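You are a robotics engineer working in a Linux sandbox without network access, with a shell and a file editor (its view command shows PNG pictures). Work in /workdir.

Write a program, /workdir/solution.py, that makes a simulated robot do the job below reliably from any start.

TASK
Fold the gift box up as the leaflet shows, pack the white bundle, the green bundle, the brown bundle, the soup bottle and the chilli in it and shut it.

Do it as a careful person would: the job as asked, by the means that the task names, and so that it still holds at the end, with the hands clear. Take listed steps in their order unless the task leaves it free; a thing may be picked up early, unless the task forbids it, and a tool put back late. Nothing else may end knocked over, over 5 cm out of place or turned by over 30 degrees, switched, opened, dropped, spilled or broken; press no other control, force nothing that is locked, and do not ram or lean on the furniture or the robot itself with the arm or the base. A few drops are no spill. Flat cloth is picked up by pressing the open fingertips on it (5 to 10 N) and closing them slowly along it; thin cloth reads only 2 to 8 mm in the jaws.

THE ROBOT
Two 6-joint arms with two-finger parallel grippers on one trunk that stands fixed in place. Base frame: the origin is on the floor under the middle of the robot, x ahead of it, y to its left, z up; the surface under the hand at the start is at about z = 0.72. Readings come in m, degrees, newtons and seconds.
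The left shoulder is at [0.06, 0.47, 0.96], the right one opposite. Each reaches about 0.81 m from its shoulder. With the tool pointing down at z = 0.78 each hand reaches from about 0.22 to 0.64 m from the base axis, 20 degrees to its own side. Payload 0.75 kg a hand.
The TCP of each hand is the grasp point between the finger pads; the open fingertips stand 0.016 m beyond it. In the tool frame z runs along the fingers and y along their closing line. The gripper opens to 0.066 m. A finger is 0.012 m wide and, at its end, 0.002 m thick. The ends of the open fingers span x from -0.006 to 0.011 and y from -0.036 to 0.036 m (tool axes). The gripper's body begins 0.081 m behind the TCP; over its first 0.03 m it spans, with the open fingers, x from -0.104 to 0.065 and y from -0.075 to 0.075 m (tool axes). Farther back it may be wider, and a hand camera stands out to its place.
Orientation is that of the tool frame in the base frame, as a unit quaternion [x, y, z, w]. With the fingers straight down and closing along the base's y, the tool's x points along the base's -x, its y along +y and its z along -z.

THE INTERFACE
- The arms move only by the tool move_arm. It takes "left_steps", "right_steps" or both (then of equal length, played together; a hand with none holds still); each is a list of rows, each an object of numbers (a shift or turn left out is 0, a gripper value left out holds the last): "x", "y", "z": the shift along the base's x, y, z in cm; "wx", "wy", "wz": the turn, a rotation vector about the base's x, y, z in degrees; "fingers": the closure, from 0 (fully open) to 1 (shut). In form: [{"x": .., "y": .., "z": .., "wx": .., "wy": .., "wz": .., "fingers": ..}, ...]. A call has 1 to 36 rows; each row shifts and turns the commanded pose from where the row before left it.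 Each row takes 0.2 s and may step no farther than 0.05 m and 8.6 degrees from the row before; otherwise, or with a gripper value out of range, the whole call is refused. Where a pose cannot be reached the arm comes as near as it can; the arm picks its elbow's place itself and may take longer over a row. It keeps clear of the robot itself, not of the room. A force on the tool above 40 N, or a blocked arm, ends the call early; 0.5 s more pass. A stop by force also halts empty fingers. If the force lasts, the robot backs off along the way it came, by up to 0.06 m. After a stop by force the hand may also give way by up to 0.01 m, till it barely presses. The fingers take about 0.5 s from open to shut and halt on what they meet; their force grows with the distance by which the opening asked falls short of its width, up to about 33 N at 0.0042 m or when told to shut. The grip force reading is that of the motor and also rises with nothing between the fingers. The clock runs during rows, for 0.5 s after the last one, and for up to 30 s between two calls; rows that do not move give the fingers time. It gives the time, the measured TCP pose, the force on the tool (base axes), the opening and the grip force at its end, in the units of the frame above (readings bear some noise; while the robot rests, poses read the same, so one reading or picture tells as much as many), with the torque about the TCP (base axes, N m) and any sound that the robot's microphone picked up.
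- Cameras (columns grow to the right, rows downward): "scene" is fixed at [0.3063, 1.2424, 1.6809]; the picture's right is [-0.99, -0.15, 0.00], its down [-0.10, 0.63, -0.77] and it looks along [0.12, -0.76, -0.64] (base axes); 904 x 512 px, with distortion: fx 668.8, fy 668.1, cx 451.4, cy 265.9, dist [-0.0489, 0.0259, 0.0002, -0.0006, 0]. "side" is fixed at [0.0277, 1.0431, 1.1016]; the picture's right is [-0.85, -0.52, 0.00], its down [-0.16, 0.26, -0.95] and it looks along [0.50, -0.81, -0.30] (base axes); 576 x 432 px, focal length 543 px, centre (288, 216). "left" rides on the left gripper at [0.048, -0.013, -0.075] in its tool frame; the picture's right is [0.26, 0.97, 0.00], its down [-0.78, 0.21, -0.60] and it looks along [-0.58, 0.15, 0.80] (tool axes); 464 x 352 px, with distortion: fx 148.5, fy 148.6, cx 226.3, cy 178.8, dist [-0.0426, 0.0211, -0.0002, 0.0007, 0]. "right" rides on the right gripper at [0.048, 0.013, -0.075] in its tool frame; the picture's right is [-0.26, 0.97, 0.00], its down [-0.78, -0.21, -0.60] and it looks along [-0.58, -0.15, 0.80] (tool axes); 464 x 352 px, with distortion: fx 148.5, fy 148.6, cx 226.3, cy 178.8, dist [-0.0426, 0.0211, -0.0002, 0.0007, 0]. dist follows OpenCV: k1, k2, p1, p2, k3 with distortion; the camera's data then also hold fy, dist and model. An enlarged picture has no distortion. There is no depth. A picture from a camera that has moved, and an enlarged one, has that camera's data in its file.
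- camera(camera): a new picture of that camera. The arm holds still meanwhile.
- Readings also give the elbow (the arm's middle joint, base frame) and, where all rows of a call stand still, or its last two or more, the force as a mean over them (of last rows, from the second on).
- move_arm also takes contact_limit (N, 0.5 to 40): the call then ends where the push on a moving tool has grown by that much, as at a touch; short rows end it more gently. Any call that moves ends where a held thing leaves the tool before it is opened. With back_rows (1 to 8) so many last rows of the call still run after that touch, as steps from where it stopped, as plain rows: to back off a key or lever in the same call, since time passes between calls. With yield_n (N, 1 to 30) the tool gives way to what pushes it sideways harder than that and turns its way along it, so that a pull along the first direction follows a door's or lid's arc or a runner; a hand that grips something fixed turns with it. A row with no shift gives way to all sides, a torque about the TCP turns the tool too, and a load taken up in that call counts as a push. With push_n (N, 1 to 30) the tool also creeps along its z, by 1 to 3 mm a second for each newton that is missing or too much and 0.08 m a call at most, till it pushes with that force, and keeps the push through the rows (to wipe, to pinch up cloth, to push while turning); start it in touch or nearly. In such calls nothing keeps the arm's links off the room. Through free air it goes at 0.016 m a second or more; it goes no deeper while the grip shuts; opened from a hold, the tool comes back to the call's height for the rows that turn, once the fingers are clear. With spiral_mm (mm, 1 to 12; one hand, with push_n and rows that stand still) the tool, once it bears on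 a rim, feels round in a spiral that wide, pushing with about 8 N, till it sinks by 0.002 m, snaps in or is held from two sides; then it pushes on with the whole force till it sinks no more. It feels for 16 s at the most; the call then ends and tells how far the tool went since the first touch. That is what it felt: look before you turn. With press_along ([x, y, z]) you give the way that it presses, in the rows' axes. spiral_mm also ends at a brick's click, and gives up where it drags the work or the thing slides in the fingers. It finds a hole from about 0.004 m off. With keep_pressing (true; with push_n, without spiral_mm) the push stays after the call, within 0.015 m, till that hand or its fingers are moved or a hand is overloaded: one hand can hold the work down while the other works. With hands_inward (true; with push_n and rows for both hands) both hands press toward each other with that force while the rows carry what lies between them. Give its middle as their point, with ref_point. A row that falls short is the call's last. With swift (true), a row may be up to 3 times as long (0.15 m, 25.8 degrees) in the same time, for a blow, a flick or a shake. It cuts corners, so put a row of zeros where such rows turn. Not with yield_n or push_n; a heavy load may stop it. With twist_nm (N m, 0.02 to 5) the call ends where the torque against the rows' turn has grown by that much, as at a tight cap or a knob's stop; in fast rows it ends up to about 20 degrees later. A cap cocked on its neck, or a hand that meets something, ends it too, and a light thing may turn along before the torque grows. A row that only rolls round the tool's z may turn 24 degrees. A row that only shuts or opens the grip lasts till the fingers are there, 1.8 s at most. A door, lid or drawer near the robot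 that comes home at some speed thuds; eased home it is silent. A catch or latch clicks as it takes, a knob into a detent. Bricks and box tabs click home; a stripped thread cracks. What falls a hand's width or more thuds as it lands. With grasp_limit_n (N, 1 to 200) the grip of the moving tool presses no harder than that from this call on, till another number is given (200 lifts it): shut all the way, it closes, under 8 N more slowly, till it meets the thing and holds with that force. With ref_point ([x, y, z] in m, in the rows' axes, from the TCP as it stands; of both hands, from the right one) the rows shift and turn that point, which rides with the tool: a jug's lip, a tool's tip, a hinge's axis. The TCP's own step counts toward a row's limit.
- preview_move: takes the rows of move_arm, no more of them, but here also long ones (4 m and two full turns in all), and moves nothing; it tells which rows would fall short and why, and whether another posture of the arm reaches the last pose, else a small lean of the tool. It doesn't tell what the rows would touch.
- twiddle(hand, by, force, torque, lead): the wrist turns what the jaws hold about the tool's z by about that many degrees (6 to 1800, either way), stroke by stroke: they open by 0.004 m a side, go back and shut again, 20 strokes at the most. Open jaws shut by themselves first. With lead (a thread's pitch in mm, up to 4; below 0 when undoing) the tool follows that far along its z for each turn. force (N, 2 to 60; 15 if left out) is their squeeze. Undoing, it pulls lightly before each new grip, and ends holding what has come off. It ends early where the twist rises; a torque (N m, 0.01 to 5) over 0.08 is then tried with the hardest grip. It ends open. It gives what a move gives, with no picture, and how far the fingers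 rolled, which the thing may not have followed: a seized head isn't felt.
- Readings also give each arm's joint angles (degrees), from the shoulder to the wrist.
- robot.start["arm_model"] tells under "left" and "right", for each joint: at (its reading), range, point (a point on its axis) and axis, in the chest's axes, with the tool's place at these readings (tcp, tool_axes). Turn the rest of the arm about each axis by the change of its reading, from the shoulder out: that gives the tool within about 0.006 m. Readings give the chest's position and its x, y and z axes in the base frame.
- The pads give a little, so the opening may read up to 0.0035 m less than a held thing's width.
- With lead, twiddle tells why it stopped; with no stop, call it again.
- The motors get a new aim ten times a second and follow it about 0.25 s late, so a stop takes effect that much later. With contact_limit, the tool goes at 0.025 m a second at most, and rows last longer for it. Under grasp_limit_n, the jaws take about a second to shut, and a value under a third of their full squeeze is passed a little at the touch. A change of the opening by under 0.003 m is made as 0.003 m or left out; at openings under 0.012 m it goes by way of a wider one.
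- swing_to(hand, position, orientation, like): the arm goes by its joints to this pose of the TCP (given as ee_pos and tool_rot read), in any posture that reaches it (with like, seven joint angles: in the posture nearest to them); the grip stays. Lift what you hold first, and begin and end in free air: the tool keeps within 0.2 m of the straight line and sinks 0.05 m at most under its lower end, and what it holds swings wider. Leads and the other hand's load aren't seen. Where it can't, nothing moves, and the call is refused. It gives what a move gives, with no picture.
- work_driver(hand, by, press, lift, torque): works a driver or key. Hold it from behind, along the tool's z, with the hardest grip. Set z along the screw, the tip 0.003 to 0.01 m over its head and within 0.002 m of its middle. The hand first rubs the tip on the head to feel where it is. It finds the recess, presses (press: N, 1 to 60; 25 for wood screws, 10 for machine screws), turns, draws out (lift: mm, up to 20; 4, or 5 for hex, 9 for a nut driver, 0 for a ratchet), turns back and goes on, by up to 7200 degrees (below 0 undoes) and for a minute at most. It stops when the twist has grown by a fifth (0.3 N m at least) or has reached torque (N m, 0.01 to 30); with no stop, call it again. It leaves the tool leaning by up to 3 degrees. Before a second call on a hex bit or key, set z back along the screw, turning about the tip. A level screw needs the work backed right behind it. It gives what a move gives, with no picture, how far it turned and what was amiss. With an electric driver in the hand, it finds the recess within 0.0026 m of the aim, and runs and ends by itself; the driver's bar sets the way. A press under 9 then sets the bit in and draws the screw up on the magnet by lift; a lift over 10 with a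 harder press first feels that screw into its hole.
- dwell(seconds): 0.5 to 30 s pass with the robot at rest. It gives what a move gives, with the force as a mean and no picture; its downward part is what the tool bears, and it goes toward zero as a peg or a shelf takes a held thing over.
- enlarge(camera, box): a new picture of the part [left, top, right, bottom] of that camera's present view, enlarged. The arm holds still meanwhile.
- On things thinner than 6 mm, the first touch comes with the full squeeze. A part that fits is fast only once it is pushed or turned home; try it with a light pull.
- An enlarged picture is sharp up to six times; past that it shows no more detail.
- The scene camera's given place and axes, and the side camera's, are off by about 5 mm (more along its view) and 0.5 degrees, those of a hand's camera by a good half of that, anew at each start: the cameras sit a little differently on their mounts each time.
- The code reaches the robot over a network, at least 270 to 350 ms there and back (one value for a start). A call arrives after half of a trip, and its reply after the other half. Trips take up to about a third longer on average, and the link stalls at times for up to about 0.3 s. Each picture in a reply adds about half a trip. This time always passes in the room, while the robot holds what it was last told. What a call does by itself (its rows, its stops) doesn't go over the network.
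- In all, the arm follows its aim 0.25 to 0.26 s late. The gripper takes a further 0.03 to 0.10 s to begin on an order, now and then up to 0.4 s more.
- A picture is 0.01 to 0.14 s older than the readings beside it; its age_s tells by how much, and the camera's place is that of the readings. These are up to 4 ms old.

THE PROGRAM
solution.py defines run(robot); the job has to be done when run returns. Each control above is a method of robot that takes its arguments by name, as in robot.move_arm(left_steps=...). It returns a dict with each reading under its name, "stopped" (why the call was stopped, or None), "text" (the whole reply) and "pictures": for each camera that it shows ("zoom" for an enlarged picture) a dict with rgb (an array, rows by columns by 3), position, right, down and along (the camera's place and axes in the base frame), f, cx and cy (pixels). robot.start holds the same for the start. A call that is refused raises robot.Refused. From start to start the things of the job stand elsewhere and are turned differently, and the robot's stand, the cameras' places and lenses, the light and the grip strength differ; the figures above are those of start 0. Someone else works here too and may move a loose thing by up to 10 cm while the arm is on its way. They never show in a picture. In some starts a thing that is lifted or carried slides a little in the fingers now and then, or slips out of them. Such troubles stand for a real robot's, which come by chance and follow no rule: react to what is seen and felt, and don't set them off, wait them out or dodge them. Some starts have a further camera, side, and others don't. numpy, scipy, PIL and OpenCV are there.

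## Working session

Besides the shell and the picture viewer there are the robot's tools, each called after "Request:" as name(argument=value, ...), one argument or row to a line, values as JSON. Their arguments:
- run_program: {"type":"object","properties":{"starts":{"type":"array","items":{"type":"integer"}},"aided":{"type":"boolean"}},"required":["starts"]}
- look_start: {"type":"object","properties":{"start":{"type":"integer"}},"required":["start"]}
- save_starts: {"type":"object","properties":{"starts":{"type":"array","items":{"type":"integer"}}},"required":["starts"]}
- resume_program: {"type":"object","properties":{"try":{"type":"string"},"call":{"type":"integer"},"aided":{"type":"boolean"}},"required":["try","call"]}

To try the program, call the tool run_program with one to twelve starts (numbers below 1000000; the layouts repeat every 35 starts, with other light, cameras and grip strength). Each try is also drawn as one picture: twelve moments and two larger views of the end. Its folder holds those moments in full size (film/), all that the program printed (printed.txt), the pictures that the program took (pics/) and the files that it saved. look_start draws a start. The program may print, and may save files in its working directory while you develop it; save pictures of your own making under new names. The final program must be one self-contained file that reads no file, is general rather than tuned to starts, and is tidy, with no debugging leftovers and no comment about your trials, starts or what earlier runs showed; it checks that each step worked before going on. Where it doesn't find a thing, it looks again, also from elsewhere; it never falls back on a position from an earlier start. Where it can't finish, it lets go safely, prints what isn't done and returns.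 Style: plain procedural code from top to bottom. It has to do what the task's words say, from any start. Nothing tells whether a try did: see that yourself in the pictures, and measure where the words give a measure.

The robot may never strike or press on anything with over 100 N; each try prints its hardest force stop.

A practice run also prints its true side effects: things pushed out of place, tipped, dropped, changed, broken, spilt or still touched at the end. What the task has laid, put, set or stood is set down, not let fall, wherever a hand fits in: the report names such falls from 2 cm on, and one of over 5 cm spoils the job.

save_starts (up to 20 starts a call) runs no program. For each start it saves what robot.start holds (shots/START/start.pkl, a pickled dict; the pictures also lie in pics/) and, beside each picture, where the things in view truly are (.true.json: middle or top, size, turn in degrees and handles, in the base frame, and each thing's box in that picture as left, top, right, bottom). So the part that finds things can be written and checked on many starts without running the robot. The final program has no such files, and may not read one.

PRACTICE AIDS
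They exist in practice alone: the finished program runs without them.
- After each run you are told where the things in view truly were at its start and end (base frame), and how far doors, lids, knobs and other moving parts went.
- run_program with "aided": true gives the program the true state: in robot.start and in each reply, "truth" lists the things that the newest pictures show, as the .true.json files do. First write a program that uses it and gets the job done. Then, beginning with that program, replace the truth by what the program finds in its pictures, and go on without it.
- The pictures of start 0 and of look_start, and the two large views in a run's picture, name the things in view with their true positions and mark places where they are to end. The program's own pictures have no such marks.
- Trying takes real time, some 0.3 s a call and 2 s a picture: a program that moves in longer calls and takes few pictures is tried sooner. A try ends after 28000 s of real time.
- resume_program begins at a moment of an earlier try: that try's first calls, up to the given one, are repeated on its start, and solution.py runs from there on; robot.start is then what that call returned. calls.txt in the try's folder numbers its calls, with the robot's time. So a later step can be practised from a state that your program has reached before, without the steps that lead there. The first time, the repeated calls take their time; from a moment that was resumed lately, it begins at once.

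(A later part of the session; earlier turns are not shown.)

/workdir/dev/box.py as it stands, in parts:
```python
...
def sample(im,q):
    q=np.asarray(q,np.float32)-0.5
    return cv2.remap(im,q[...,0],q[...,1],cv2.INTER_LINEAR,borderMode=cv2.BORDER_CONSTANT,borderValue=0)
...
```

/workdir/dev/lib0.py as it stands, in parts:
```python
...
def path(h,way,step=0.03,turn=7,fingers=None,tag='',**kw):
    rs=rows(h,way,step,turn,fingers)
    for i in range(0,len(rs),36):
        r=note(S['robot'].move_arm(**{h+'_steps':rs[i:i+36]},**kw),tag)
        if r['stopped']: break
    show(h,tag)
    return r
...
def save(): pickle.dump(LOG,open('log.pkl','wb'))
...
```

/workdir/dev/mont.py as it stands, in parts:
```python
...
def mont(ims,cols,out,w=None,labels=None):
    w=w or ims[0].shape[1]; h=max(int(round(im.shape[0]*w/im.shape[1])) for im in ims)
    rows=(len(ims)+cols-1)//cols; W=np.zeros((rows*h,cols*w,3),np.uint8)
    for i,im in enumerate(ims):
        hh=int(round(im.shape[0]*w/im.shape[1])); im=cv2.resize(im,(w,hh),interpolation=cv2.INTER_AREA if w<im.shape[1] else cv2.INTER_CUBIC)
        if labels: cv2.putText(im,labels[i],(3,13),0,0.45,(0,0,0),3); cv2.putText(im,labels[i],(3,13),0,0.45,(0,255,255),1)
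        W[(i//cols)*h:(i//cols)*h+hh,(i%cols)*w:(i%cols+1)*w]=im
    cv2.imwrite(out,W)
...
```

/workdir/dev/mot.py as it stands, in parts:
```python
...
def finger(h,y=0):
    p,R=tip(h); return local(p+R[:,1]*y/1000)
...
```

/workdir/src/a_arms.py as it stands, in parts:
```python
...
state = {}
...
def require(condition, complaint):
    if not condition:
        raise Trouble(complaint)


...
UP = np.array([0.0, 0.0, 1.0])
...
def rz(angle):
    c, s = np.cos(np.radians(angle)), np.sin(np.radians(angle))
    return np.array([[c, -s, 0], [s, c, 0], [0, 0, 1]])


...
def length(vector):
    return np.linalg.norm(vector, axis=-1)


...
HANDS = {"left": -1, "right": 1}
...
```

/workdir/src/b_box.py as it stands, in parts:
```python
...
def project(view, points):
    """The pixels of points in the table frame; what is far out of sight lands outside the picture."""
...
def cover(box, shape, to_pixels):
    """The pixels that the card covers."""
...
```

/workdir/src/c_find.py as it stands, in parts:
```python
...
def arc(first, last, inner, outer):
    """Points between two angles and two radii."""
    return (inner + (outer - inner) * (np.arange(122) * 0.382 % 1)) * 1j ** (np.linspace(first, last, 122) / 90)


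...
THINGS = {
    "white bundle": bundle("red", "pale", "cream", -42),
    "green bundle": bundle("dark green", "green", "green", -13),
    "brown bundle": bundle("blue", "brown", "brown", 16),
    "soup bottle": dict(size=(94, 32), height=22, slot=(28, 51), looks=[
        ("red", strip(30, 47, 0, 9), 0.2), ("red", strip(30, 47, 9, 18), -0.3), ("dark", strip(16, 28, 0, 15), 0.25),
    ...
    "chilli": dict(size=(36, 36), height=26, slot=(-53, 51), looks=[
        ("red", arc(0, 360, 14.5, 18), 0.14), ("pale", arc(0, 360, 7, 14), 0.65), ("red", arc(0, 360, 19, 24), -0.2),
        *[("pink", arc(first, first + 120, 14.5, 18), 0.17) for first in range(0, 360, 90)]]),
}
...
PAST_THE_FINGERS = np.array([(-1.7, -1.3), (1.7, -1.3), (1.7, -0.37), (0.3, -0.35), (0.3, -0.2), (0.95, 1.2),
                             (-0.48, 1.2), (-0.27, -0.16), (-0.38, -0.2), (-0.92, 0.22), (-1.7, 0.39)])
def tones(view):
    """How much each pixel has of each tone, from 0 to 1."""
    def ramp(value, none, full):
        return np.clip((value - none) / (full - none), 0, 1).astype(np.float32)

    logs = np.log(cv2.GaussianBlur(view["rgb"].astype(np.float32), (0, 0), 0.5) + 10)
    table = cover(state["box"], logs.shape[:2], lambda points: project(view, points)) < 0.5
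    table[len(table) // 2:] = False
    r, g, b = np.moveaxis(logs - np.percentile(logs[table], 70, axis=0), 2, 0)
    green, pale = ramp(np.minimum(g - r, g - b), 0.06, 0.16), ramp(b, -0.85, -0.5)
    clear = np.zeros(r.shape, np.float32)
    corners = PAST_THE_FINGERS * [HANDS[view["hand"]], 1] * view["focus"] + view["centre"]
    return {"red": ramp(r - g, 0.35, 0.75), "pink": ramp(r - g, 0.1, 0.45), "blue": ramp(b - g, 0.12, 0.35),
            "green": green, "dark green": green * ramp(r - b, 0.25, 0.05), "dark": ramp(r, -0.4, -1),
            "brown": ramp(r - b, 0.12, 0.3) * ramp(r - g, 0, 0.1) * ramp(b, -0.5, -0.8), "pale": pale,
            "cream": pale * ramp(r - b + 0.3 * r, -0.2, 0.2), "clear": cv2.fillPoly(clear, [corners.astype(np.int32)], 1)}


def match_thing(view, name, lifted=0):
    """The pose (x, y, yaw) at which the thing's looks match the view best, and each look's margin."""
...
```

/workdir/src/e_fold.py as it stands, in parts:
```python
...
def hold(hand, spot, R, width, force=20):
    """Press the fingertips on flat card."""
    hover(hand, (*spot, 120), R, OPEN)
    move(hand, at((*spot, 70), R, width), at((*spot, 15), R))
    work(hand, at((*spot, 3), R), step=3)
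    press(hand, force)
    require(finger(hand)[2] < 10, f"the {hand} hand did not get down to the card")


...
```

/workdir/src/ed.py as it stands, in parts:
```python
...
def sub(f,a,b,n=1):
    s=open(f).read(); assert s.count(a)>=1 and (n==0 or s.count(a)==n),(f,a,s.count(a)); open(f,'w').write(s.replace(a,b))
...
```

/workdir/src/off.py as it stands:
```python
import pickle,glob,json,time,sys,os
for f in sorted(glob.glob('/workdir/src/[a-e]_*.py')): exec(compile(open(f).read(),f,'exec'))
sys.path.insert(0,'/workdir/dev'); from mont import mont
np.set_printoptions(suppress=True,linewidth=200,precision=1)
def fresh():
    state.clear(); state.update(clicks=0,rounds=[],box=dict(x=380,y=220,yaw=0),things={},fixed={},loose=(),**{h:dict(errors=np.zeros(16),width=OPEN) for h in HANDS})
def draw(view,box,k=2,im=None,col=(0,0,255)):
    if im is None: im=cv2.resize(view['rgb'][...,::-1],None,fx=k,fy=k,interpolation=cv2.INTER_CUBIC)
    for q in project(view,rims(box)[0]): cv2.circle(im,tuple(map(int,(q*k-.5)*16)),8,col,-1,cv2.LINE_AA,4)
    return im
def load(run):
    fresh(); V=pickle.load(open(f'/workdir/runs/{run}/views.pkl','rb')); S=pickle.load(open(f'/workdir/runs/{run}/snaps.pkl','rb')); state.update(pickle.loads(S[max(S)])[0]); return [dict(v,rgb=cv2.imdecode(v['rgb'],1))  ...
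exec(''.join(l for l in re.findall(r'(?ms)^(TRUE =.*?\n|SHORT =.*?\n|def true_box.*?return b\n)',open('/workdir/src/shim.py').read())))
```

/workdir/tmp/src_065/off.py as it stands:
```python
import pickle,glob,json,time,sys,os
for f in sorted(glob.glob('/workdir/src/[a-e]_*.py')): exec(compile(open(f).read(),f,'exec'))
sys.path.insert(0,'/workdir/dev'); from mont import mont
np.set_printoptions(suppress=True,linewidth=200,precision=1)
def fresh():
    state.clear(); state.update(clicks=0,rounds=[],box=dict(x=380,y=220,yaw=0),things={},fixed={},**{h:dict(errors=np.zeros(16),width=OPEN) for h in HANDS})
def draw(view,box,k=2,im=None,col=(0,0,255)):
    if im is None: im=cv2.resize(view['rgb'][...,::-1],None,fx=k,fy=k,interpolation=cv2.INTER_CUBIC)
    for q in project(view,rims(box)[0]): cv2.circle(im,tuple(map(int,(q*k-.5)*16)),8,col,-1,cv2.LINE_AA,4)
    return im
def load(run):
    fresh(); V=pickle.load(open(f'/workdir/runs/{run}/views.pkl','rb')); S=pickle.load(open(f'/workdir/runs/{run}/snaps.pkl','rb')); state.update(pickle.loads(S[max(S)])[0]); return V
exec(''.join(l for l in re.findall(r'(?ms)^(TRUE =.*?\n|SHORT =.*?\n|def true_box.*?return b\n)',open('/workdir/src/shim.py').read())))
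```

```bash
cd /workdir/src; cat > t1.py <<'E'
exec(open('off.py').read())
V=load('068_start15'); ims=[];lab=[]
for v in V:
    if v['n'] in (48,136,143,168,272):
        t=v['truth']['chilli']; c=np.array(t['centre'])*1000-[0,0,720]+v['off']; c[2]=26
        px=project(v,c).astype(int); state['box']=v['prior']
        r,m=match_thing(v,'chilli'); print(v['n'],px,r,m.round(2).tolist(),v['place'].round())
        p=cv2.copyMakeBorder(v['rgb'][...,::-1],40,40,40,40,0)[px[1]:px[1]+80,px[0]:px[0]+80]
        p=cv2.resize(p,None,fx=5,fy=5,interpolation=cv2.INTER_CUBIC)
        for rad in (14.5,18):
            for a in range(0,360,15):
                q=(project(v,np.array([r[0]+rad*np.cos(np.radians(a)),r[1]+rad*np.sin(np.radians(a)),26]))-px+40)*5
                cv2.circle(p,tuple(map(int,q)),1,(0,255,0) if a<=120 else (255,0,0),-1)
        ims.append(p); lab.append(str(v['n']))
        if v['n']==136: full=v['rgb'][...,::-1].copy()
print(t)
mont(ims+[full],3,'/workdir/tmp/m.png',400,lab+['136'])
E
python3 t1.py
```

```text
48 [323  46] [537.9  31.    0. ] [0.14000000059604645, 0.3199999928474426, 0.09000000357627869, 0.0, 0.4699999988079071, 0.7699999809265137, 0.25999999046325684, 0.30000001192092896] [ 372. -123.  313.]
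136 [219  99] [535.4  29.5   0. ] [0.23999999463558197, 0.25, 0.05999999865889549, -0.15000000596046448, 0.4300000071525574, 0.8199999928474426, 0.36000001430511475, 0.30000001192092896] [453. -84. 140.]
143 [324  46] [537.9  31.    0. ] [0.15000000596046448, 0.3199999928474426, 0.07999999821186066, 0.0, 0.46000000834465027, 0.7799999713897705, 0.25999999046325684, 0.30000001192092896] [ 372. -123.  313.]
168 [222  98] [535.4  30.    0. ] [0.27000001072883606, 0.23000000417232513, 0.07000000029802322, -0.14000000059604645, 0.46000000834465027, 0.8199999928474426, 0.38999998569488525, 0.30000001192092896] [454. -86. 141.]
272 [239 178] [537.4  28.    0. ] [0.11999999731779099, 0.27000001072883606, 0.15000000596046448, -0.0, 0.47999998927116394, 0.7699999809265137, 0.17000000178813934, 0.30000001192092896] [395. -81. 260.]
{'name': 'chilli', 'centre': [0.533, 0.023, 0.733], 'size': [0.036, 0.036, 0.026], 'yaw': 29.0, 'tilt': 0, 'foot_top_z': [0.72, 0.746]}
```

View /workdir/tmp/m.png

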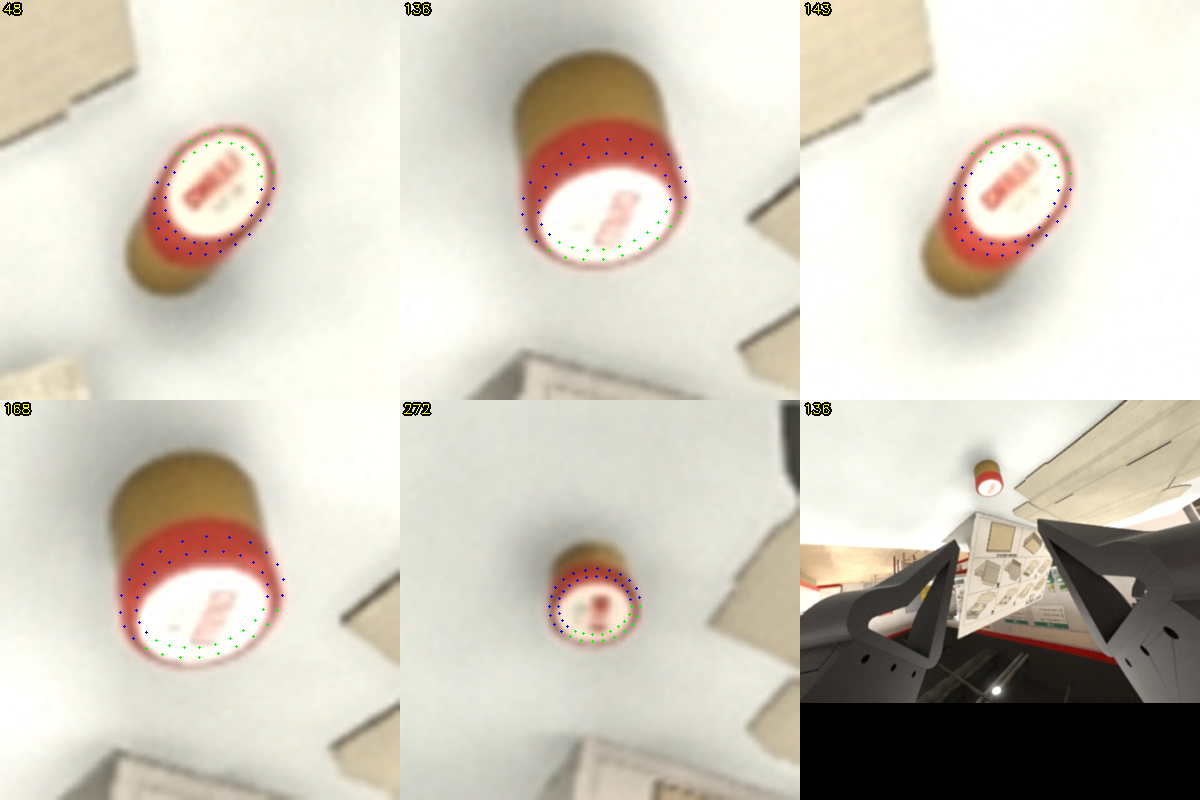

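```bash
cd /workdir; ls -la runs/*/views.pkl | awk '{print $5, $9}' | tail -40; nproc; free -g | head -2; head -30 src/t4.py
```

```text
29132252 runs/049_start18/views.pkl
25676039 runs/049_start6/views.pkl
29134589 runs/049_start9/views.pkl
5 runs/050_start10/views.pkl
5 runs/051_start10/views.pkl
5 runs/052_start10/views.pkl
495984 runs/053_start10/views.pkl
14810086 runs/054_start0/views.pkl
18274367 runs/054_start1/views.pkl
30621009 runs/054_start11/views.pkl
32591296 runs/054_start13/views.pkl
30614866 runs/054_start16/views.pkl
32099991 runs/054_start18/views.pkl
29141303 runs/054_start19/views.pkl
36545976 runs/054_start3/views.pkl
31112142 runs/054_start6/views.pkl
31607882 runs/054_start9/views.pkl
31126318 runs/055_start1/views.pkl
495576 runs/056_start1/views.pkl
495576 runs/057_start1/views.pkl
16797763 runs/058_start1/views.pkl
37041427 runs/059_start11/views.pkl
32589801 runs/059_start16/views.pkl
36543945 runs/059_start18/views.pkl
40503123 runs/059_start2/views.pkl
8895305 runs/060_start2/views.pkl
5 runs/061_start10/views.pkl
38545377 runs/062_start10/views.pkl
20268160 runs/063_start10/views.pkl
1483927 runs/064_start10/views.pkl
13347449 runs/066_start8/views.pkl
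1804683 runs/067_start8/views.pkl
10618637 runs/068_start1/views.pkl
15782815 runs/068_start11/views.pkl
10873842 runs/068_start12/views.pkl
10653454 runs/068_start13/views.pkl
12290434 runs/068_start14/views.pkl
23474385 runs/068_start15/views.pkl
3569064 runs/068_start3/views.pkl
11999109 runs/068_start6/views.pkl
2
               total        used        free      shared  buff/cache   available
Mem:               3           0           2           0           1           3
exec(open('/workdir/src/off.py').read())
from multiprocessing import Pool
cv2.setNumThreads(1)
def job(run):
    V=load(run); out=[]
    for i,v in enumerate(V):
        if not v['tag'].startswith(('look_at','main','survey')): continue
        for n in THINGS:
            if n not in v['truth']: continue
            t=v['truth'][n]; c=np.array(t['centre'])*1000-720*UP; t0=time.time(); p,M=match_thing(v,n); m=-min(a for a,l in zip(M,THINGS[n]['looks']) if l[2] not in(0,-1))+(M[-1]<0); e=(p[:2]-c[:2]-v['off'][:2]); ya=(p[2]-t['yaw']+90)%180-90
            px=project(v,c+np.outer([-1,0,1],rz(t['yaw'])[:,0])*THINGS[n]['size'][0]/2); vis=length(c-v['place'])<1.6*(v['place'][2]-25) and ((px>2)&(px<[462,200])).all() and ((px[:,1]<135)|(abs(px[:,0]-226)<48)).all()
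            out.append((run,i,n,m,length(e),0 if n=='chilli' else ya,vis,length(c-v['place']),time.time()-t0,n in v['now'],p,M))
    return out
pc=lambda a,q:np.percentile(a,q) if len(a) else None
if __name__=='__main__':
    R=sum(Pool(2).map(job,sys.argv[1:]),[]); pickle.dump(R,open('/workdir/tmp/spot.pkl','wb')); np.set_printoptions(precision=2)
    for n in THINGS:
        r=[x for x in R if x[2]==n]; good=[x for x in r if x[4]<18 and abs(x[5])<15]; bad=[x for x in r if not(x[4]<18 and abs(x[5])<15)]
        print(n,'near vis',pc([x[3] for x in good if x[6] and x[7]<260],[50,90,100]),'far vis',pc([x[3] for x in good if x[6] and x[7]>=260],[50,90,100]),'wrong',[('%.2f %s:%d'%(x[3],x[0][9:],x[1])) for x in sorted(bad,key=lambda x:x[3])[:4]],'missed vis',['%s:%d/%d'%(x[0][9:],x[1],x[7]) for x in bad if x[6]][:6],'yaw',pc([abs(x[5]) for x in good if x[3]<0],[50,90,100]),'t%.2f'%np.mean([x[8] for x in r]))

        print('    min',np.percentile([x[11] for x in good if x[6]],5,axis=0),'med',np.median([x[11] for x in good if x[6]],0))
    ims=[]; C={}
    for n in THINGS:
        r=[x for x in R if x[2]==n]; ok=lambda x:x[4]<18 and abs(x[5])<15
        for x in sorted([x for x in r if not ok(x)],key=lambda x:x[3])[:3]+sorted([x for x in r if ok(x) and x[6]],key=lambda x:-x[3])[:3]:
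            if x[0] not in C: C[x[0]]=load(x[0])
            v=C[x[0]][x[1]]; p=x[10]; g=table_grid((-100,-35),(100,35),1,THINGS[n]['height'])@rz(p[2]).T+[*p[:2],0]
            ims.append((sample(v['rgb'],project(v,g))[...,::-1],'%s %.2f d%d'%('ok' if ok(x) else 'NO',x[3],x[7])))
    mont([i for i,_ in ims],6,'/workdir/tmp/m.png',220,[l for _,l in ims])
```

```bash
cd /workdir/src; cat > t1.py <<'E'
exec(open('off.py').read())
B=[]
for d in sorted(glob.glob('/workdir/runs/0[456]*/views.pkl')):
    run=d.split('/')[-2]
    if os.path.getsize(d)<3e6 or run<'049': continue
    try: V=load(run)
    except Exception as e: print(run,repr(e)[:60]); continue
    seen=[]
    for v in V:
        if not v['tag'].startswith(('look_at','survey')) or 'chilli' not in v['truth']: continue
        key=np.r_[v['place'],v['axes'][:,2]*100,np.concatenate([np.array(v['truth'][n]['centre'])*1000 if n in v['truth'] else np.zeros(3) for n in THINGS])]
        if any(np.abs(key-k).max()<5 for k in seen): continue
        seen.append(key)
        B.append(dict(v,run=run,rgb=cv2.imencode('.jpg',v['rgb'],[cv2.IMWRITE_JPEG_QUALITY,96,cv2.IMWRITE_JPEG_SAMPLING_FACTOR,0x111111])[1],truth={n:v['truth'][n] for n in THINGS if n in v['truth']}))
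print(len(B))
for i in range(0,len(B),400): pickle.dump(B[i:i+400],open('/workdir/tmp/bench%d.pkl'%(i//400),'wb'))
E
python3 t1.py; ls -la ../tmp/bench*
```

```text
663
-rw-r--r-- 1 agent agent 22861462 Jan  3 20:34 ../tmp/bench0.pkl
-rw-r--r-- 1 agent agent 15987047 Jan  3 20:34 ../tmp/bench1.pkl
```

```bash
cd /workdir/src; cat > t2.py <<'E'
exec(open('off.py').read()); fresh()
from multiprocessing import Pool
cv2.setNumThreads(1)
B=sum((pickle.load(open(f,'rb')) for f in sorted(glob.glob('/workdir/tmp/bench*.pkl'))),[])
def ch(a,b,p,lo,out=-.2,red=.14,span=120,tone='pink'):
    return [("red", arc(0, 360, a, b), red), ("pale", arc(0, 360, *p), 0.65), ("red", arc(0, 360, 19, 24), out),*[(tone, arc(f, f + span, a, b), lo) for f in range(0, 360, 90)]]
exec(open('var.py').read())
t0=tones
def job(i):
    global tones
    v=dict(B[i]); v['rgb']=cv2.imdecode(v['rgb'],1); state['box']=v['prior']; T=t0(v); T=extra(T,v); tones=lambda v:{k:T[k] for k in {'clear',*[l[0] for l in THINGS[N]['looks']]}}; out=[]
    if N not in v['truth']: return [(i,0,0,999,-9,0,0)]*len(VAR)
    t=v['truth'][N]; c=np.array(t['centre'])*1000-720*UP+v['off']
    px=project(v,c+np.outer([-1,0,1],rz(t['yaw'])[:,0])*THINGS[N]['size'][0]/2); vis=length(c-v['place'])<1.6*(v['place'][2]-25) and sample(cv2.erode(T['clear'],np.ones((15,15)),borderValue=0),px[None]).min()>.9
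    for L in VAR.values():
        THINGS[N]['looks']=L; p,M=match_thing(v,N); d=(c-v['place'])[:2]
        out.append((i,vis,v['place'][2],length(p[:2]-c[:2]),M.min(),M.argmin(),(p[:2]-c[:2])@d/length(d)))
    return out
R=np.array(Pool(2).map(job,range(len(B))),float); np.set_printoptions(precision=2); np.save('/workdir/tmp/R.npy',R)
for k,name in enumerate(VAR):
    r=R[:,k]; good=r[:,3]<22; near=r[:,2]<240; vis=r[:,1]>0
    f=lambda a:' '.join('%d:%.2f@%d'%(x[0],x[4],x[5]) for x in a)
    g=r[good&vis&near]; h=r[good&vis&~near]; w=r[~good]
    print(name,'near',len(g),np.percentile(g[:,4],[5,20,50]),f(g[np.argsort(g[:,4])[:3]]),'| far',len(h),np.percentile(h[:,4],[5,20,50]),'| wrong',f(w[np.argsort(-w[:,4])[:5]]),'| missed',(vis&~good).sum())
E
cat > var.py <<'E'
N='chilli'
def extra(T,v):
    T['rim']=cv2.dilate(T['pink'],np.ones((2,2))); return T
VAR=dict(old=THINGS[N]['looks'],a=ch(16,18,(7,14),.17),b=ch(16,18,(10,15),.17,-.25),c=ch(15.5,18.5,(9,15),.15,-.25),d=ch(16,19,(9,15),.12,-.25))
E
time python3 t2.py
```

```text
old near 104 [-0.04  0.06  0.18] 633:-0.08@3 273:-0.07@3 384:-0.07@3 | far 94 [-0.06 -0.02  0.01] | wrong 206:0.01@1 616:0.00@1 94:0.00@1 22:0.00@1 310:0.00@1 | missed 32
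a near 104 [-0.03  0.07  0.18] 384:-0.08@3 655:-0.07@6 629:-0.05@3 | far 101 [-0.08 -0.01  0.03] | wrong 22:0.00@1 616:0.00@3 310:0.00@1 94:-0.00@4 205:-0.01@1 | missed 25
b near 103 [-0.03  0.1   0.22] 384:-0.08@3 655:-0.08@6 231:-0.07@3 | far 97 [-0.07 -0.01  0.04] | wrong 38:0.02@4 375:0.02@1 222:0.01@1 248:0.00@1 286:0.00@1 | missed 30
c near 103 [-0.02  0.1   0.21] 384:-0.06@3 655:-0.05@6 629:-0.04@3 | far 97 [-0.05  0.    0.05] | wrong 38:0.02@1 222:0.02@1 310:0.01@4 375:0.00@1 94:0.00@4 | missed 30
d near 103 [0.01 0.11 0.19] 384:-0.04@3 655:-0.03@6 231:-0.03@3 | far 96 [-0.05  0.01  0.06] | wrong 38:0.03@1 375:0.02@1 310:0.01@4 133:0.01@1 94:0.01@4 | missed 31
real	3m8.480s
user	5m42.175s
sys	0m27.959s
```

```bash
cd /workdir/src; cat > t3.py <<'E'
exec(open('t2.py').read().split('t0=tones')[0])
R=np.load('/workdir/tmp/R.npy'); k=int(sys.argv[1]); r=R[:,k]; THINGS[N]['looks']=list(VAR.values())[k]
t0=tones; tones=lambda v:extra(t0(v),v)
good=r[:,3]<22; vis=r[:,1]>0; w=r[~good]; g=r[good&vis]; ims=[]; lab=[]
def crop(v,c,l):
    px=project(v,np.array([c[0],c[1],THINGS[N]['height']])); ims.append(cv2.getRectSubPix(v['rgb'][...,::-1].copy(),(64,64),tuple(map(float,px)))); lab.append(l)
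for kind,rows in (('W',w[np.argsort(-w[:,4])[:16]]),('M',r[vis&~good][::2][:16]),('G',g[np.argsort(g[:,4])[:16]])):
    for x in rows:
        v=dict(B[int(x[0])]); v['rgb']=cv2.imdecode(v['rgb'],1); state['box']=v['prior']
        crop(v,np.array(v['truth'][N]['centre'])*1000+v['off'] if kind=='M' else match_thing(v,N)[0],'%s%d %.2f@%d'%(kind,x[0],x[4],x[5]))
mont(ims,8,'/workdir/tmp/m.png',150,lab)
E
python3 t3.py 4
```

```text
(no output)
```

View /workdir/tmp/m.png

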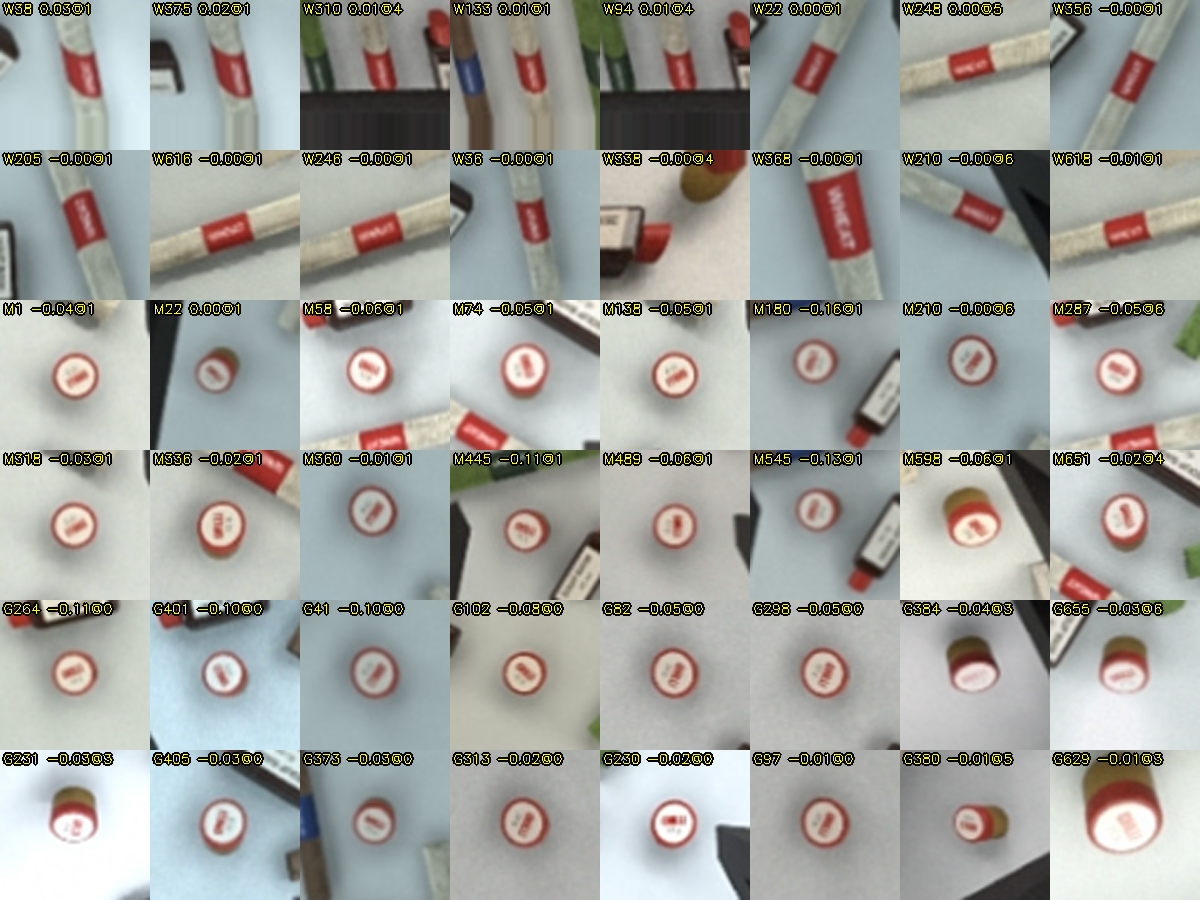

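```bash
cd /workdir/src; cat > var.py <<'E'
N='chilli'
def extra(T,v):
    logs = np.log(cv2.GaussianBlur(v["rgb"].astype(np.float32), (0, 0), 0.5) + 10)
    table = cover(state["box"], logs.shape[:2], lambda points: project(v, points)) < 0.5
    table[len(table) // 2:] = False
    r, g, b = np.moveaxis(logs - np.percentile(logs[table], 70, axis=0), 2, 0)
    T['rosy']=np.clip((r-g-.04)/.16,0,1).astype(np.float32); return T
def c2(first,lo,span,step,tone='rosy',inner=-.2,pale=.7,out=-.3):
    return [(first[0], arc(0, 360, 15.5, 18.5), first[1]), ("pale", arc(0, 360, 9,15), pale), ("red", arc(0, 360, 7, 14), inner), ("pink", arc(0, 360, 21, 26), out),*[(tone, arc(f, f + span, 15.5, 19), lo) for f in range(0, 360, step)]]
VAR=dict(e=c2(('pink',.35),.2,60,60),f=c2(('red',0),.2,60,60),g=c2(('pink',.35),.2,90,45,out=-.4),h=c2(('pink',.35),.15,45,45,out=-.4))
E
time python3 t2.py
```

```text
e near 104 [0.08 0.15 0.18] 384:-0.01@5 231:0.04@4 600:0.05@3 | far 124 [0.08 0.14 0.17] | wrong 549:0.00@3 394:0.00@3 409:0.00@3 479:0.00@3 455:-0.00@0 | missed 2
f near 104 [0.09 0.15 0.18] 384:-0.01@5 231:0.02@4 600:0.05@3 | far 116 [0.03 0.11 0.16] | wrong 455:0.02@4 479:0.01@3 415:0.01@6 582:0.01@4 654:0.01@3 | missed 10
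g near 103 [0.14 0.17 0.19] 384:0.02@5 231:0.04@4 370:0.06@12 | far 122 [0.12 0.16 0.18] | wrong 409:0.01@0 549:0.01@2 394:0.00@2 654:-0.01@1 555:-0.02@0 | missed 5
h near 104 [0.14 0.17 0.19] 370:-0.02@8 655:0.01@10 384:0.06@5 | far 121 [0.12 0.16 0.18] | wrong 409:0.01@0 549:0.01@2 394:0.00@2 654:-0.01@1 555:-0.03@7 | missed 5
real	2m37.411s
user	4m51.891s
sys	0m19.376s
```

```bash
cd /workdir/src; python3 t3.py 2
```

```text
(no output)
```

View /workdir/tmp/m.png

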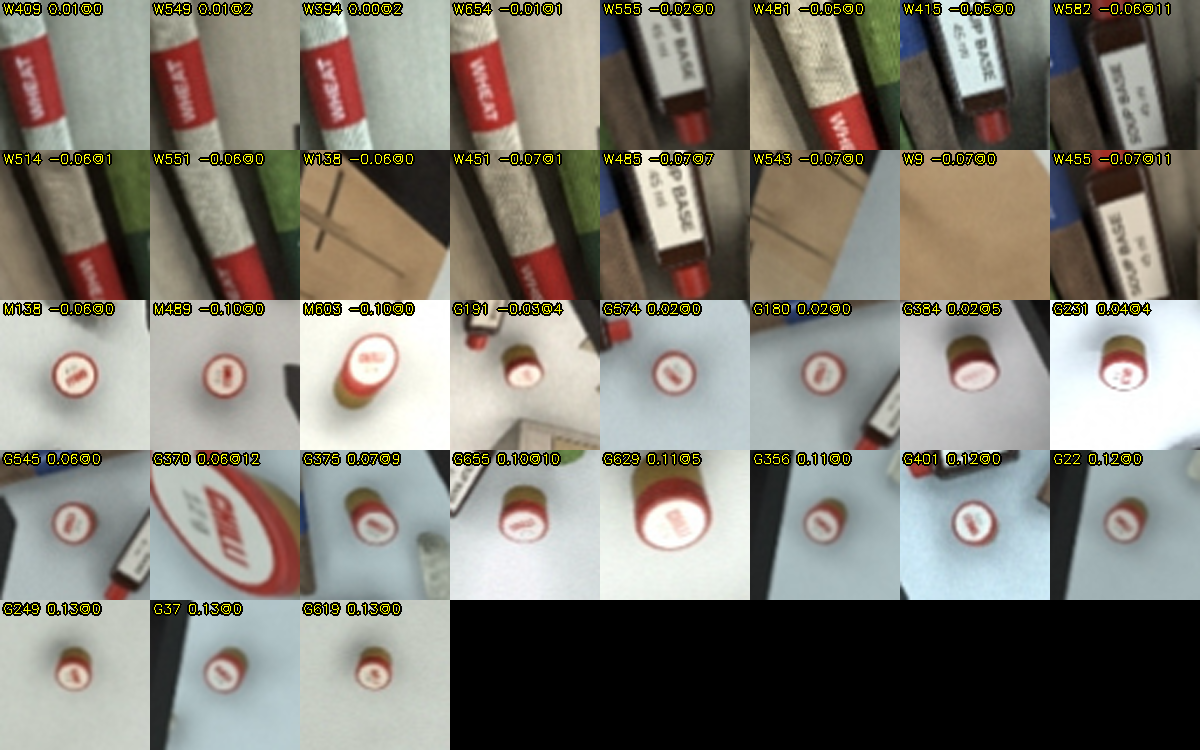

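```bash
cd /workdir/src; python3 - <<'E'
s=open('var.py').read()
s=s.replace("T['rosy']=","T['rim']=np.maximum(T['red'],np.clip((cv2.morphologyEx(r-g,cv2.MORPH_TOPHAT,np.ones((7,7)))-.04)/.16,0,1).astype(np.float32)); T['rosy']=")
s=s[:s.index('VAR=')]+'''
def c3(first,lo=.2,step=45,span=90,out=('red',-.25),pale=.7):
    return [(first[0], arc(0, 360, 15.5, 18.5), first[1]), ("pale", arc(0, 360, 9,15), pale), ("red", arc(0, 360, 7, 14), -.2), (out[0], arc(0, 360, 21, 26), out[1]),*[('rim', arc(f, f + span, 15.5, 19), lo) for f in range(0, 360, step)]]
VAR=dict(i=c3(('pink',.3),out=('pink',-.4)),j=c3(('rim',.55)),k=c3(('rim',.55),out=('rim',-.4)),l=c3(('pink',.3),out=('rim',-.4),step=60))
'''
open('var.py','w').write(s)
E
time python3 t2.py
```

```text
i near 104 [-0.05  0.16  0.19] 384:-0.18@5 231:-0.13@4 655:-0.08@9 | far 126 [-0.05  0.07  0.19] | wrong 601:-0.11@5 636:-0.14@9 49:-0.14@9 111:-0.15@4 276:-0.15@5 | missed 0
j near 104 [-0.05  0.16  0.18] 384:-0.18@5 231:-0.13@4 655:-0.08@9 | far 126 [-0.05  0.07  0.19] | wrong 643:-0.17@7 283:-0.18@7 113:-0.19@6 523:-0.20@5 310:-0.20@7 | missed 0
k near 104 [-0.05  0.17  0.19] 384:-0.18@5 231:-0.13@4 655:-0.08@9 | far 126 [-0.05  0.08  0.19] | wrong 643:-0.17@7 283:-0.18@7 113:-0.19@6 523:-0.20@5 310:-0.20@7 | missed 0
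l near 104 [-0.06  0.17  0.19] 412:-0.16@8 384:-0.13@5 231:-0.13@4 | far 126 [-0.04  0.07  0.19] | wrong 349:-0.07@8 601:-0.09@4 485:-0.11@6 636:-0.12@7 90:-0.12@4 | missed 0
real	2m44.239s
user	4m58.808s
sys	0m21.379s
```

```bash
cd /workdir/src; python3 - <<'E'
s=open('var.py').read()
s=s.replace("T['rosy']=","T.update({n:np.maximum(T['red'],np.clip((cv2.morphologyEx(r-g,cv2.MORPH_TOPHAT,np.ones((k,k)))-a)/(c-a),0,1).astype(np.float32)) for n,k,a,c in(('r1',15,.04,.2),('r2',15,.03,.15),('r3',25,.04,.16))}); T['rosy']=")
s=s[:s.index('def c3')]+'''
def c3(t,lo=.2,step=45,span=90,first=.6):
    return [(t, arc(0, 360, 15.5, 18.5), first), ("pale", arc(0, 360, 9,15), .7), ("red", arc(0, 360, 7, 14), -.2), (t, arc(0, 360, 21, 26), -.5),*[(t, arc(f, f + span, 15.5, 19), lo) for f in range(0, 360, step)]]
VAR=dict(m=c3('r1'),n=c3('r2'),o=c3('r3'))
'''
open('var.py','w').write(s)
s=open('t2.py').read()
s=s.replace("'| missed',(vis&~good).sum())","'| missed',(vis&~good).sum(),'bias',np.median(g[:,6]).round(1))")
open('t2.py','w').write(s)
E
time python3 t2.py
```

```text
m near 104 [0.05 0.17 0.19] 384:-0.17@5 231:-0.11@4 412:0.00@9 | far 126 [0.15 0.18 0.19] | wrong 577:-0.01@3 564:-0.06@12 188:-0.08@0 340:-0.12@0 186:-0.13@0 | missed 0 bias -0.3
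n near 104 [0.14 0.17 0.19] 384:-0.11@5 231:-0.03@4 370:0.06@12 | far 126 [0.17 0.19 0.19] | wrong 577:0.09@3 403:0.08@8 188:0.03@3 528:0.02@0 104:0.02@8 | missed 0 bias -0.4
o near 104 [0.15 0.17 0.19] 231:-0.03@4 370:0.05@12 384:0.10@5 | far 126 [0.14 0.18 0.19] | wrong 508:0.18@0 566:0.17@3 605:0.16@3 608:0.16@3 403:0.12@0 | missed 0 bias -0.3
real	2m0.720s
user	3m41.925s
sys	0m15.464s
```

```bash
cd /workdir/src; python3 t3.py 1; python3 - <<'E'
s=open('var.py').read()
s=s[:s.index('def c3')]+'''
def c3(t,lo=.2,step=45,span=90,first=.6,out=-.5,red=None):
    return [(t, arc(0, 360, 15.5, 18.5), first), ("pale", arc(0, 360, 9,15), .7), (t, arc(0, 360, 11, 14), -.5), (t, arc(0, 360, 21, 26), out),*[(t, arc(f, f + span, 15.5, 19), lo) for f in range(0, 360, step)]]+([red] if red else [])
VAR=dict(p=c3('r2',span=120,step=60),q=c3('r2',span=120,step=60,red=('pink',arc(0,360,15.5,18.5),.3)),r=c3('r1',span=135,step=45))
'''
open('var.py','w').write(s)
E
time python3 t2.py
```

```text
p near 104 [0.06 0.14 0.2 ] 110:-0.07@2 8:-0.01@2 412:-0.01@2 | far 126 [-0.15 -0.09 -0.01] | wrong 106:0.04@0 104:0.03@0 188:0.03@3 528:0.03@0 186:0.02@3 | missed 0 bias -0.1
q near 104 [0.05 0.14 0.2 ] 110:-0.07@2 8:-0.01@2 412:-0.01@2 | far 126 [-0.16 -0.09 -0.01] | wrong 518:-0.04@0 660:-0.05@9 485:-0.09@0 168:-0.09@1 643:-0.09@0 | missed 0 bias -0.1
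r near 104 [0.05 0.19 0.23] 384:-0.00@5 412:-0.00@2 110:0.00@2 | far 126 [-0.01  0.02  0.1 ] | wrong 577:-0.02@3 188:-0.08@0 168:-0.09@1 532:-0.10@1 79:-0.10@5 | missed 0 bias -0.2
real	1m52.845s
user	3m27.284s
sys	0m15.613s
```

View /workdir/tmp/m.png

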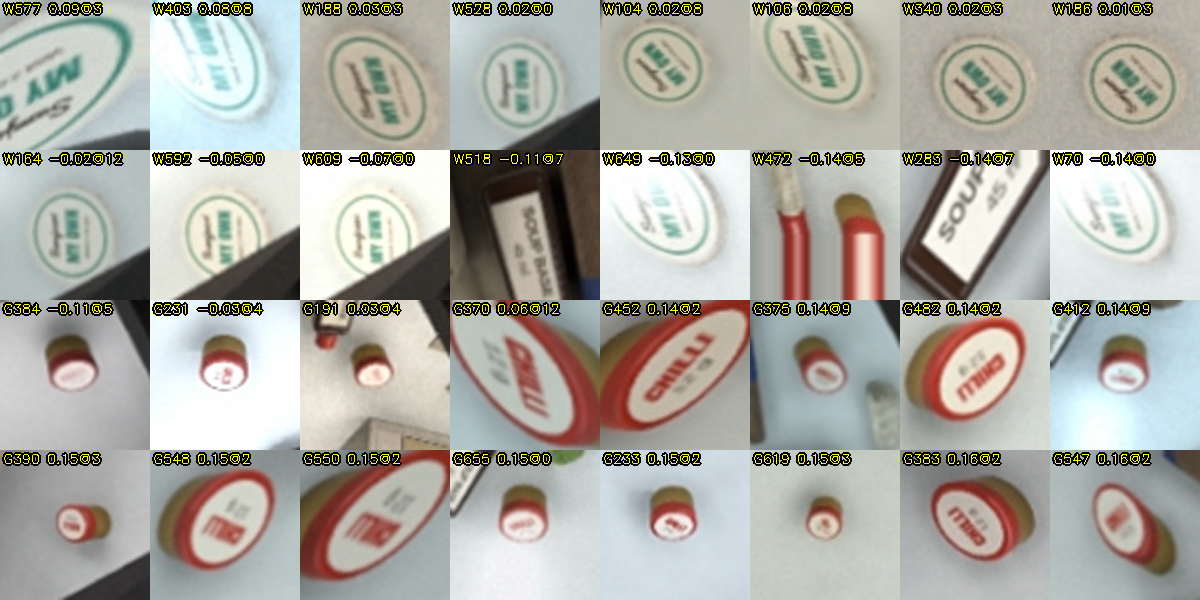

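```bash
cd /workdir/src; cat ed.py; python3 - <<'E'
exec(open('ed.py').read())
sub(C,'''        ("red", arc(0, 360, 14.5, 18), 0.14), ("pale", arc(0, 360, 7, 14), 0.65), ("red", arc(0, 360, 19, 24), -0.2),
        *[("pink", arc(first, first + 120, 14.5, 18), 0.17) for first in range(0, 360, 90)]]),''',
'''        ("red line", arc(0, 360, 15.5, 18.5), 0.6), ("pink", arc(0, 360, 15.5, 18.5), 0.3),
        ("pale", arc(0, 360, 9, 15), 0.7), ("red", arc(0, 360, 7, 14), -0.2), ("red line", arc(0, 360, 21, 26), -0.5),
        *[("red line", arc(first, first + 105, 15.5, 19), 0.2) for first in range(0, 360, 45)]]),''')
sub(C,'''    green, pale = ramp(np.minimum(g - r, g - b), 0.06, 0.16), ramp(b, -0.85, -0.5)
    clear = np.zeros(r.shape, np.float32)
    corners = PAST_THE_FINGERS * [HANDS[view["hand"]], 1] * view["focus"] + view["centre"]
    return {"red": ramp(r - g, 0.35, 0.75), "pink": ramp(r - g, 0.1, 0.45), "blue": ramp(b - g, 0.12, 0.35),
            "green": green, "dark green": green * ramp(r - b, 0.25, 0.05), "dark": ramp(r, -0.4, -1),
            "brown": ramp(r - b, 0.12, 0.3) * ramp(r - g, 0, 0.1) * ramp(b, -0.5, -0.8), "pale": pale,
            "cream": pale * ramp(r - b + 0.3 * r, -0.2, 0.2), "clear": cv2.fillPoly(clear, [corners.astype(np.int32)], 1)}
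''','''    red, green, pale = ramp(r - g, 0.35, 0.75), ramp(np.minimum(g - r, g - b), 0.06, 0.16), ramp(b, -0.85, -0.5)
    line = ramp(cv2.morphologyEx(r - g, cv2.MORPH_TOPHAT, np.ones((15, 15))), 0.03, 0.15)
    corners = PAST_THE_FINGERS * [HANDS[view["hand"]], 1] * view["focus"] + view["centre"]
    return {"red": red, "red line": np.maximum(red, line), "pink": ramp(r - g, 0.1, 0.45),
            "green": green, "dark green": green * ramp(r - b, 0.25, 0.05), "blue": ramp(b - g, 0.12, 0.35),
            "brown": ramp(r - b, 0.12, 0.3) * ramp(r - g, 0, 0.1) * ramp(b, -0.5, -0.8), "dark": ramp(r, -0.4, -1),
            "pale": pale, "cream": pale * ramp(r - b + 0.3 * r, -0.2, 0.2),
            "clear": cv2.fillPoly(np.zeros(r.shape, np.float32), [corners.astype(np.int32)], 1)}
''')
sub(E,'require(finger(hand)[2] < 10, f"the {hand} hand did not get down to the card")','require(finger(hand)[2] < 16, f"the {hand} hand did not get down to the card")')
open('var.py','w').write('''N=os.environ.get('N','chilli')
extra=lambda T,v:T
VAR={N:THINGS[N]['looks']}
''')
E
for n in chilli "soup bottle" "white bundle" "green bundle" "brown bundle"; do N="$n" python3 t2.py; done
python3 - <<'E'
import json,glob
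for s in range(20):
    T={t['name']:t for f in glob.glob(f'/workdir/shots/{s}/pics/*.true.json') for t in json.load(open(f))['things']}
    print(s,[(n,[round(1000*c) for c in t.get('centre',t.get('top',[]))[:2]]) for n,t in T.items() if not n.startswith('gift box') and 'bundle' not in n and n not in('chilli','soup bottle')])
E
```

```text
import re
def sub(f,a,b,n=1):
    s=open(f).read(); assert s.count(a)>=1 and (n==0 or s.count(a)==n),(f,a,s.count(a)); open(f,'w').write(s.replace(a,b))
def func(f,name,text):
    s=open(f).read(); m=re.search(r'(?ms)^def %s\(.*?(?=^\S|\Z)'%name,s); assert m,name
    open(f,'w').write(s[:m.start()]+(text.strip('\n')+'\n\n\n' if text else '')+s[m.end():])
A,B,C,D,E='a_arms.py b_box.py c_find.py d_carry.py e_fold.py'.split()
chilli near 104 [0.15 0.17 0.19] 384:-0.05@6 231:0.04@5 370:0.05@13 | far 126 [0.15 0.18 0.19] | wrong 518:-0.06@7 485:-0.09@0 283:-0.10@0 643:-0.11@8 660:-0.11@12 | missed 0 bias -0.3
soup bottle near 92 [0.01 0.17 0.27] 500:-0.17@2 627:-0.09@5 255:-0.09@5 | far 111 [0.01 0.11 0.19] | wrong 487:0.15@4 117:0.14@1 397:0.07@2 419:0.06@1 576:0.06@1 | missed 2 bias 0.3
white bundle near 93 [0.26 0.3  0.3 ] 658:0.17@8 413:0.20@8 553:0.23@8 | far 90 [0.22 0.26 0.3 ] | wrong 607:0.08@0 310:0.06@0 97:0.03@0 447:0.02@0 313:0.02@0 | missed 8 bias -0.3
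green bundle near 82 [0.24 0.28 0.3 ] 55:-0.00@8 557:0.15@0 415:0.23@8 | far 88 [0.1  0.15 0.24] | wrong 487:-0.00@2 474:-0.13@8 104:-0.42@4 109:-0.43@8 290:-0.44@8 | missed 1 bias 0.2
brown bundle near 87 [0.27 0.3  0.3 ] 487:-0.23@4 276:0.26@8 49:0.26@8 | far 98 [0.11 0.24 0.3 ] | wrong 659:-0.45@0 16:-0.45@5 153:-0.45@4 92:-0.45@0 424:-0.45@0 | missed 0 bias 0.5
0 []
1 []
2 []
3 []
4 []
5 []
6 []
7 []
8 []
9 []
10 []
11 []
12 []
13 []
14 []
15 []
16 [('leaflet', [687, 416])]
17 []
18 []
19 []
```

```bash
cd /workdir/src; sed -i 's/\[:16\]/[:8]/g; s/\[::2\]//' t3.py; N="soup bottle" python3 t2.py >/dev/null; N="soup bottle" python3 t3.py 0; cp ../tmp/m.png ../tmp/m1.png; python3 -c "
import numpy as np; R=np.load('/workdir/tmp/R.npy')[:,0]; print([(i,round(R[i,3])) for i in (487,117,397,419,576)])"; N="white bundle" python3 t2.py > /dev/null; N="white bundle" python3 t3.py 0; python3 -c "
import numpy as np,cv2; R=np.load('/workdir/tmp/R.npy')[:,0]; print([(int(x[0]),round(x[3]),round(x[4],2)) for x in R if x[3]>22 and (x[1] or x[4]>-.02)]); cv2.imwrite('/workdir/tmp/m.png',np.vstack([cv2.imread('/workdir/tmp/m1.png'),cv2.imread('/workdir/tmp/m.png')]))"
```

```text
[(487, 64), (117, 31), (397, 406), (419, 444), (576, 465)]
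[(24, 113, np.float64(0.0)), (94, 76, np.float64(0.01)), (97, 71, np.float64(0.03)), (113, 567, np.float64(0.01)), (120, 225, np.float64(-0.44)), (136, 163, np.float64(-0.02)), (208, 112, np.float64(0.01)), (237, 577, np.float64(-0.02)), (244, 186, np.float64(-0.12)), (245, 190, np.float64(-0.48)), (310, 73, np.float64(0.06)), (313, 71, np.float64(0.02)), (358, 112, np.float64(0.01)), (379, 170, np.float64(-0.0)), (407, 442, np.float64(-0.19)), (431, 225, np.float64(-0.44)), (447, 162, np.float64(0.02)), (502, 138, np.float64(0.01)), (607, 74, np.float64(0.08)), (614, 188, np.float64(-0.17)), (615, 190, np.float64(-0.51))]
```

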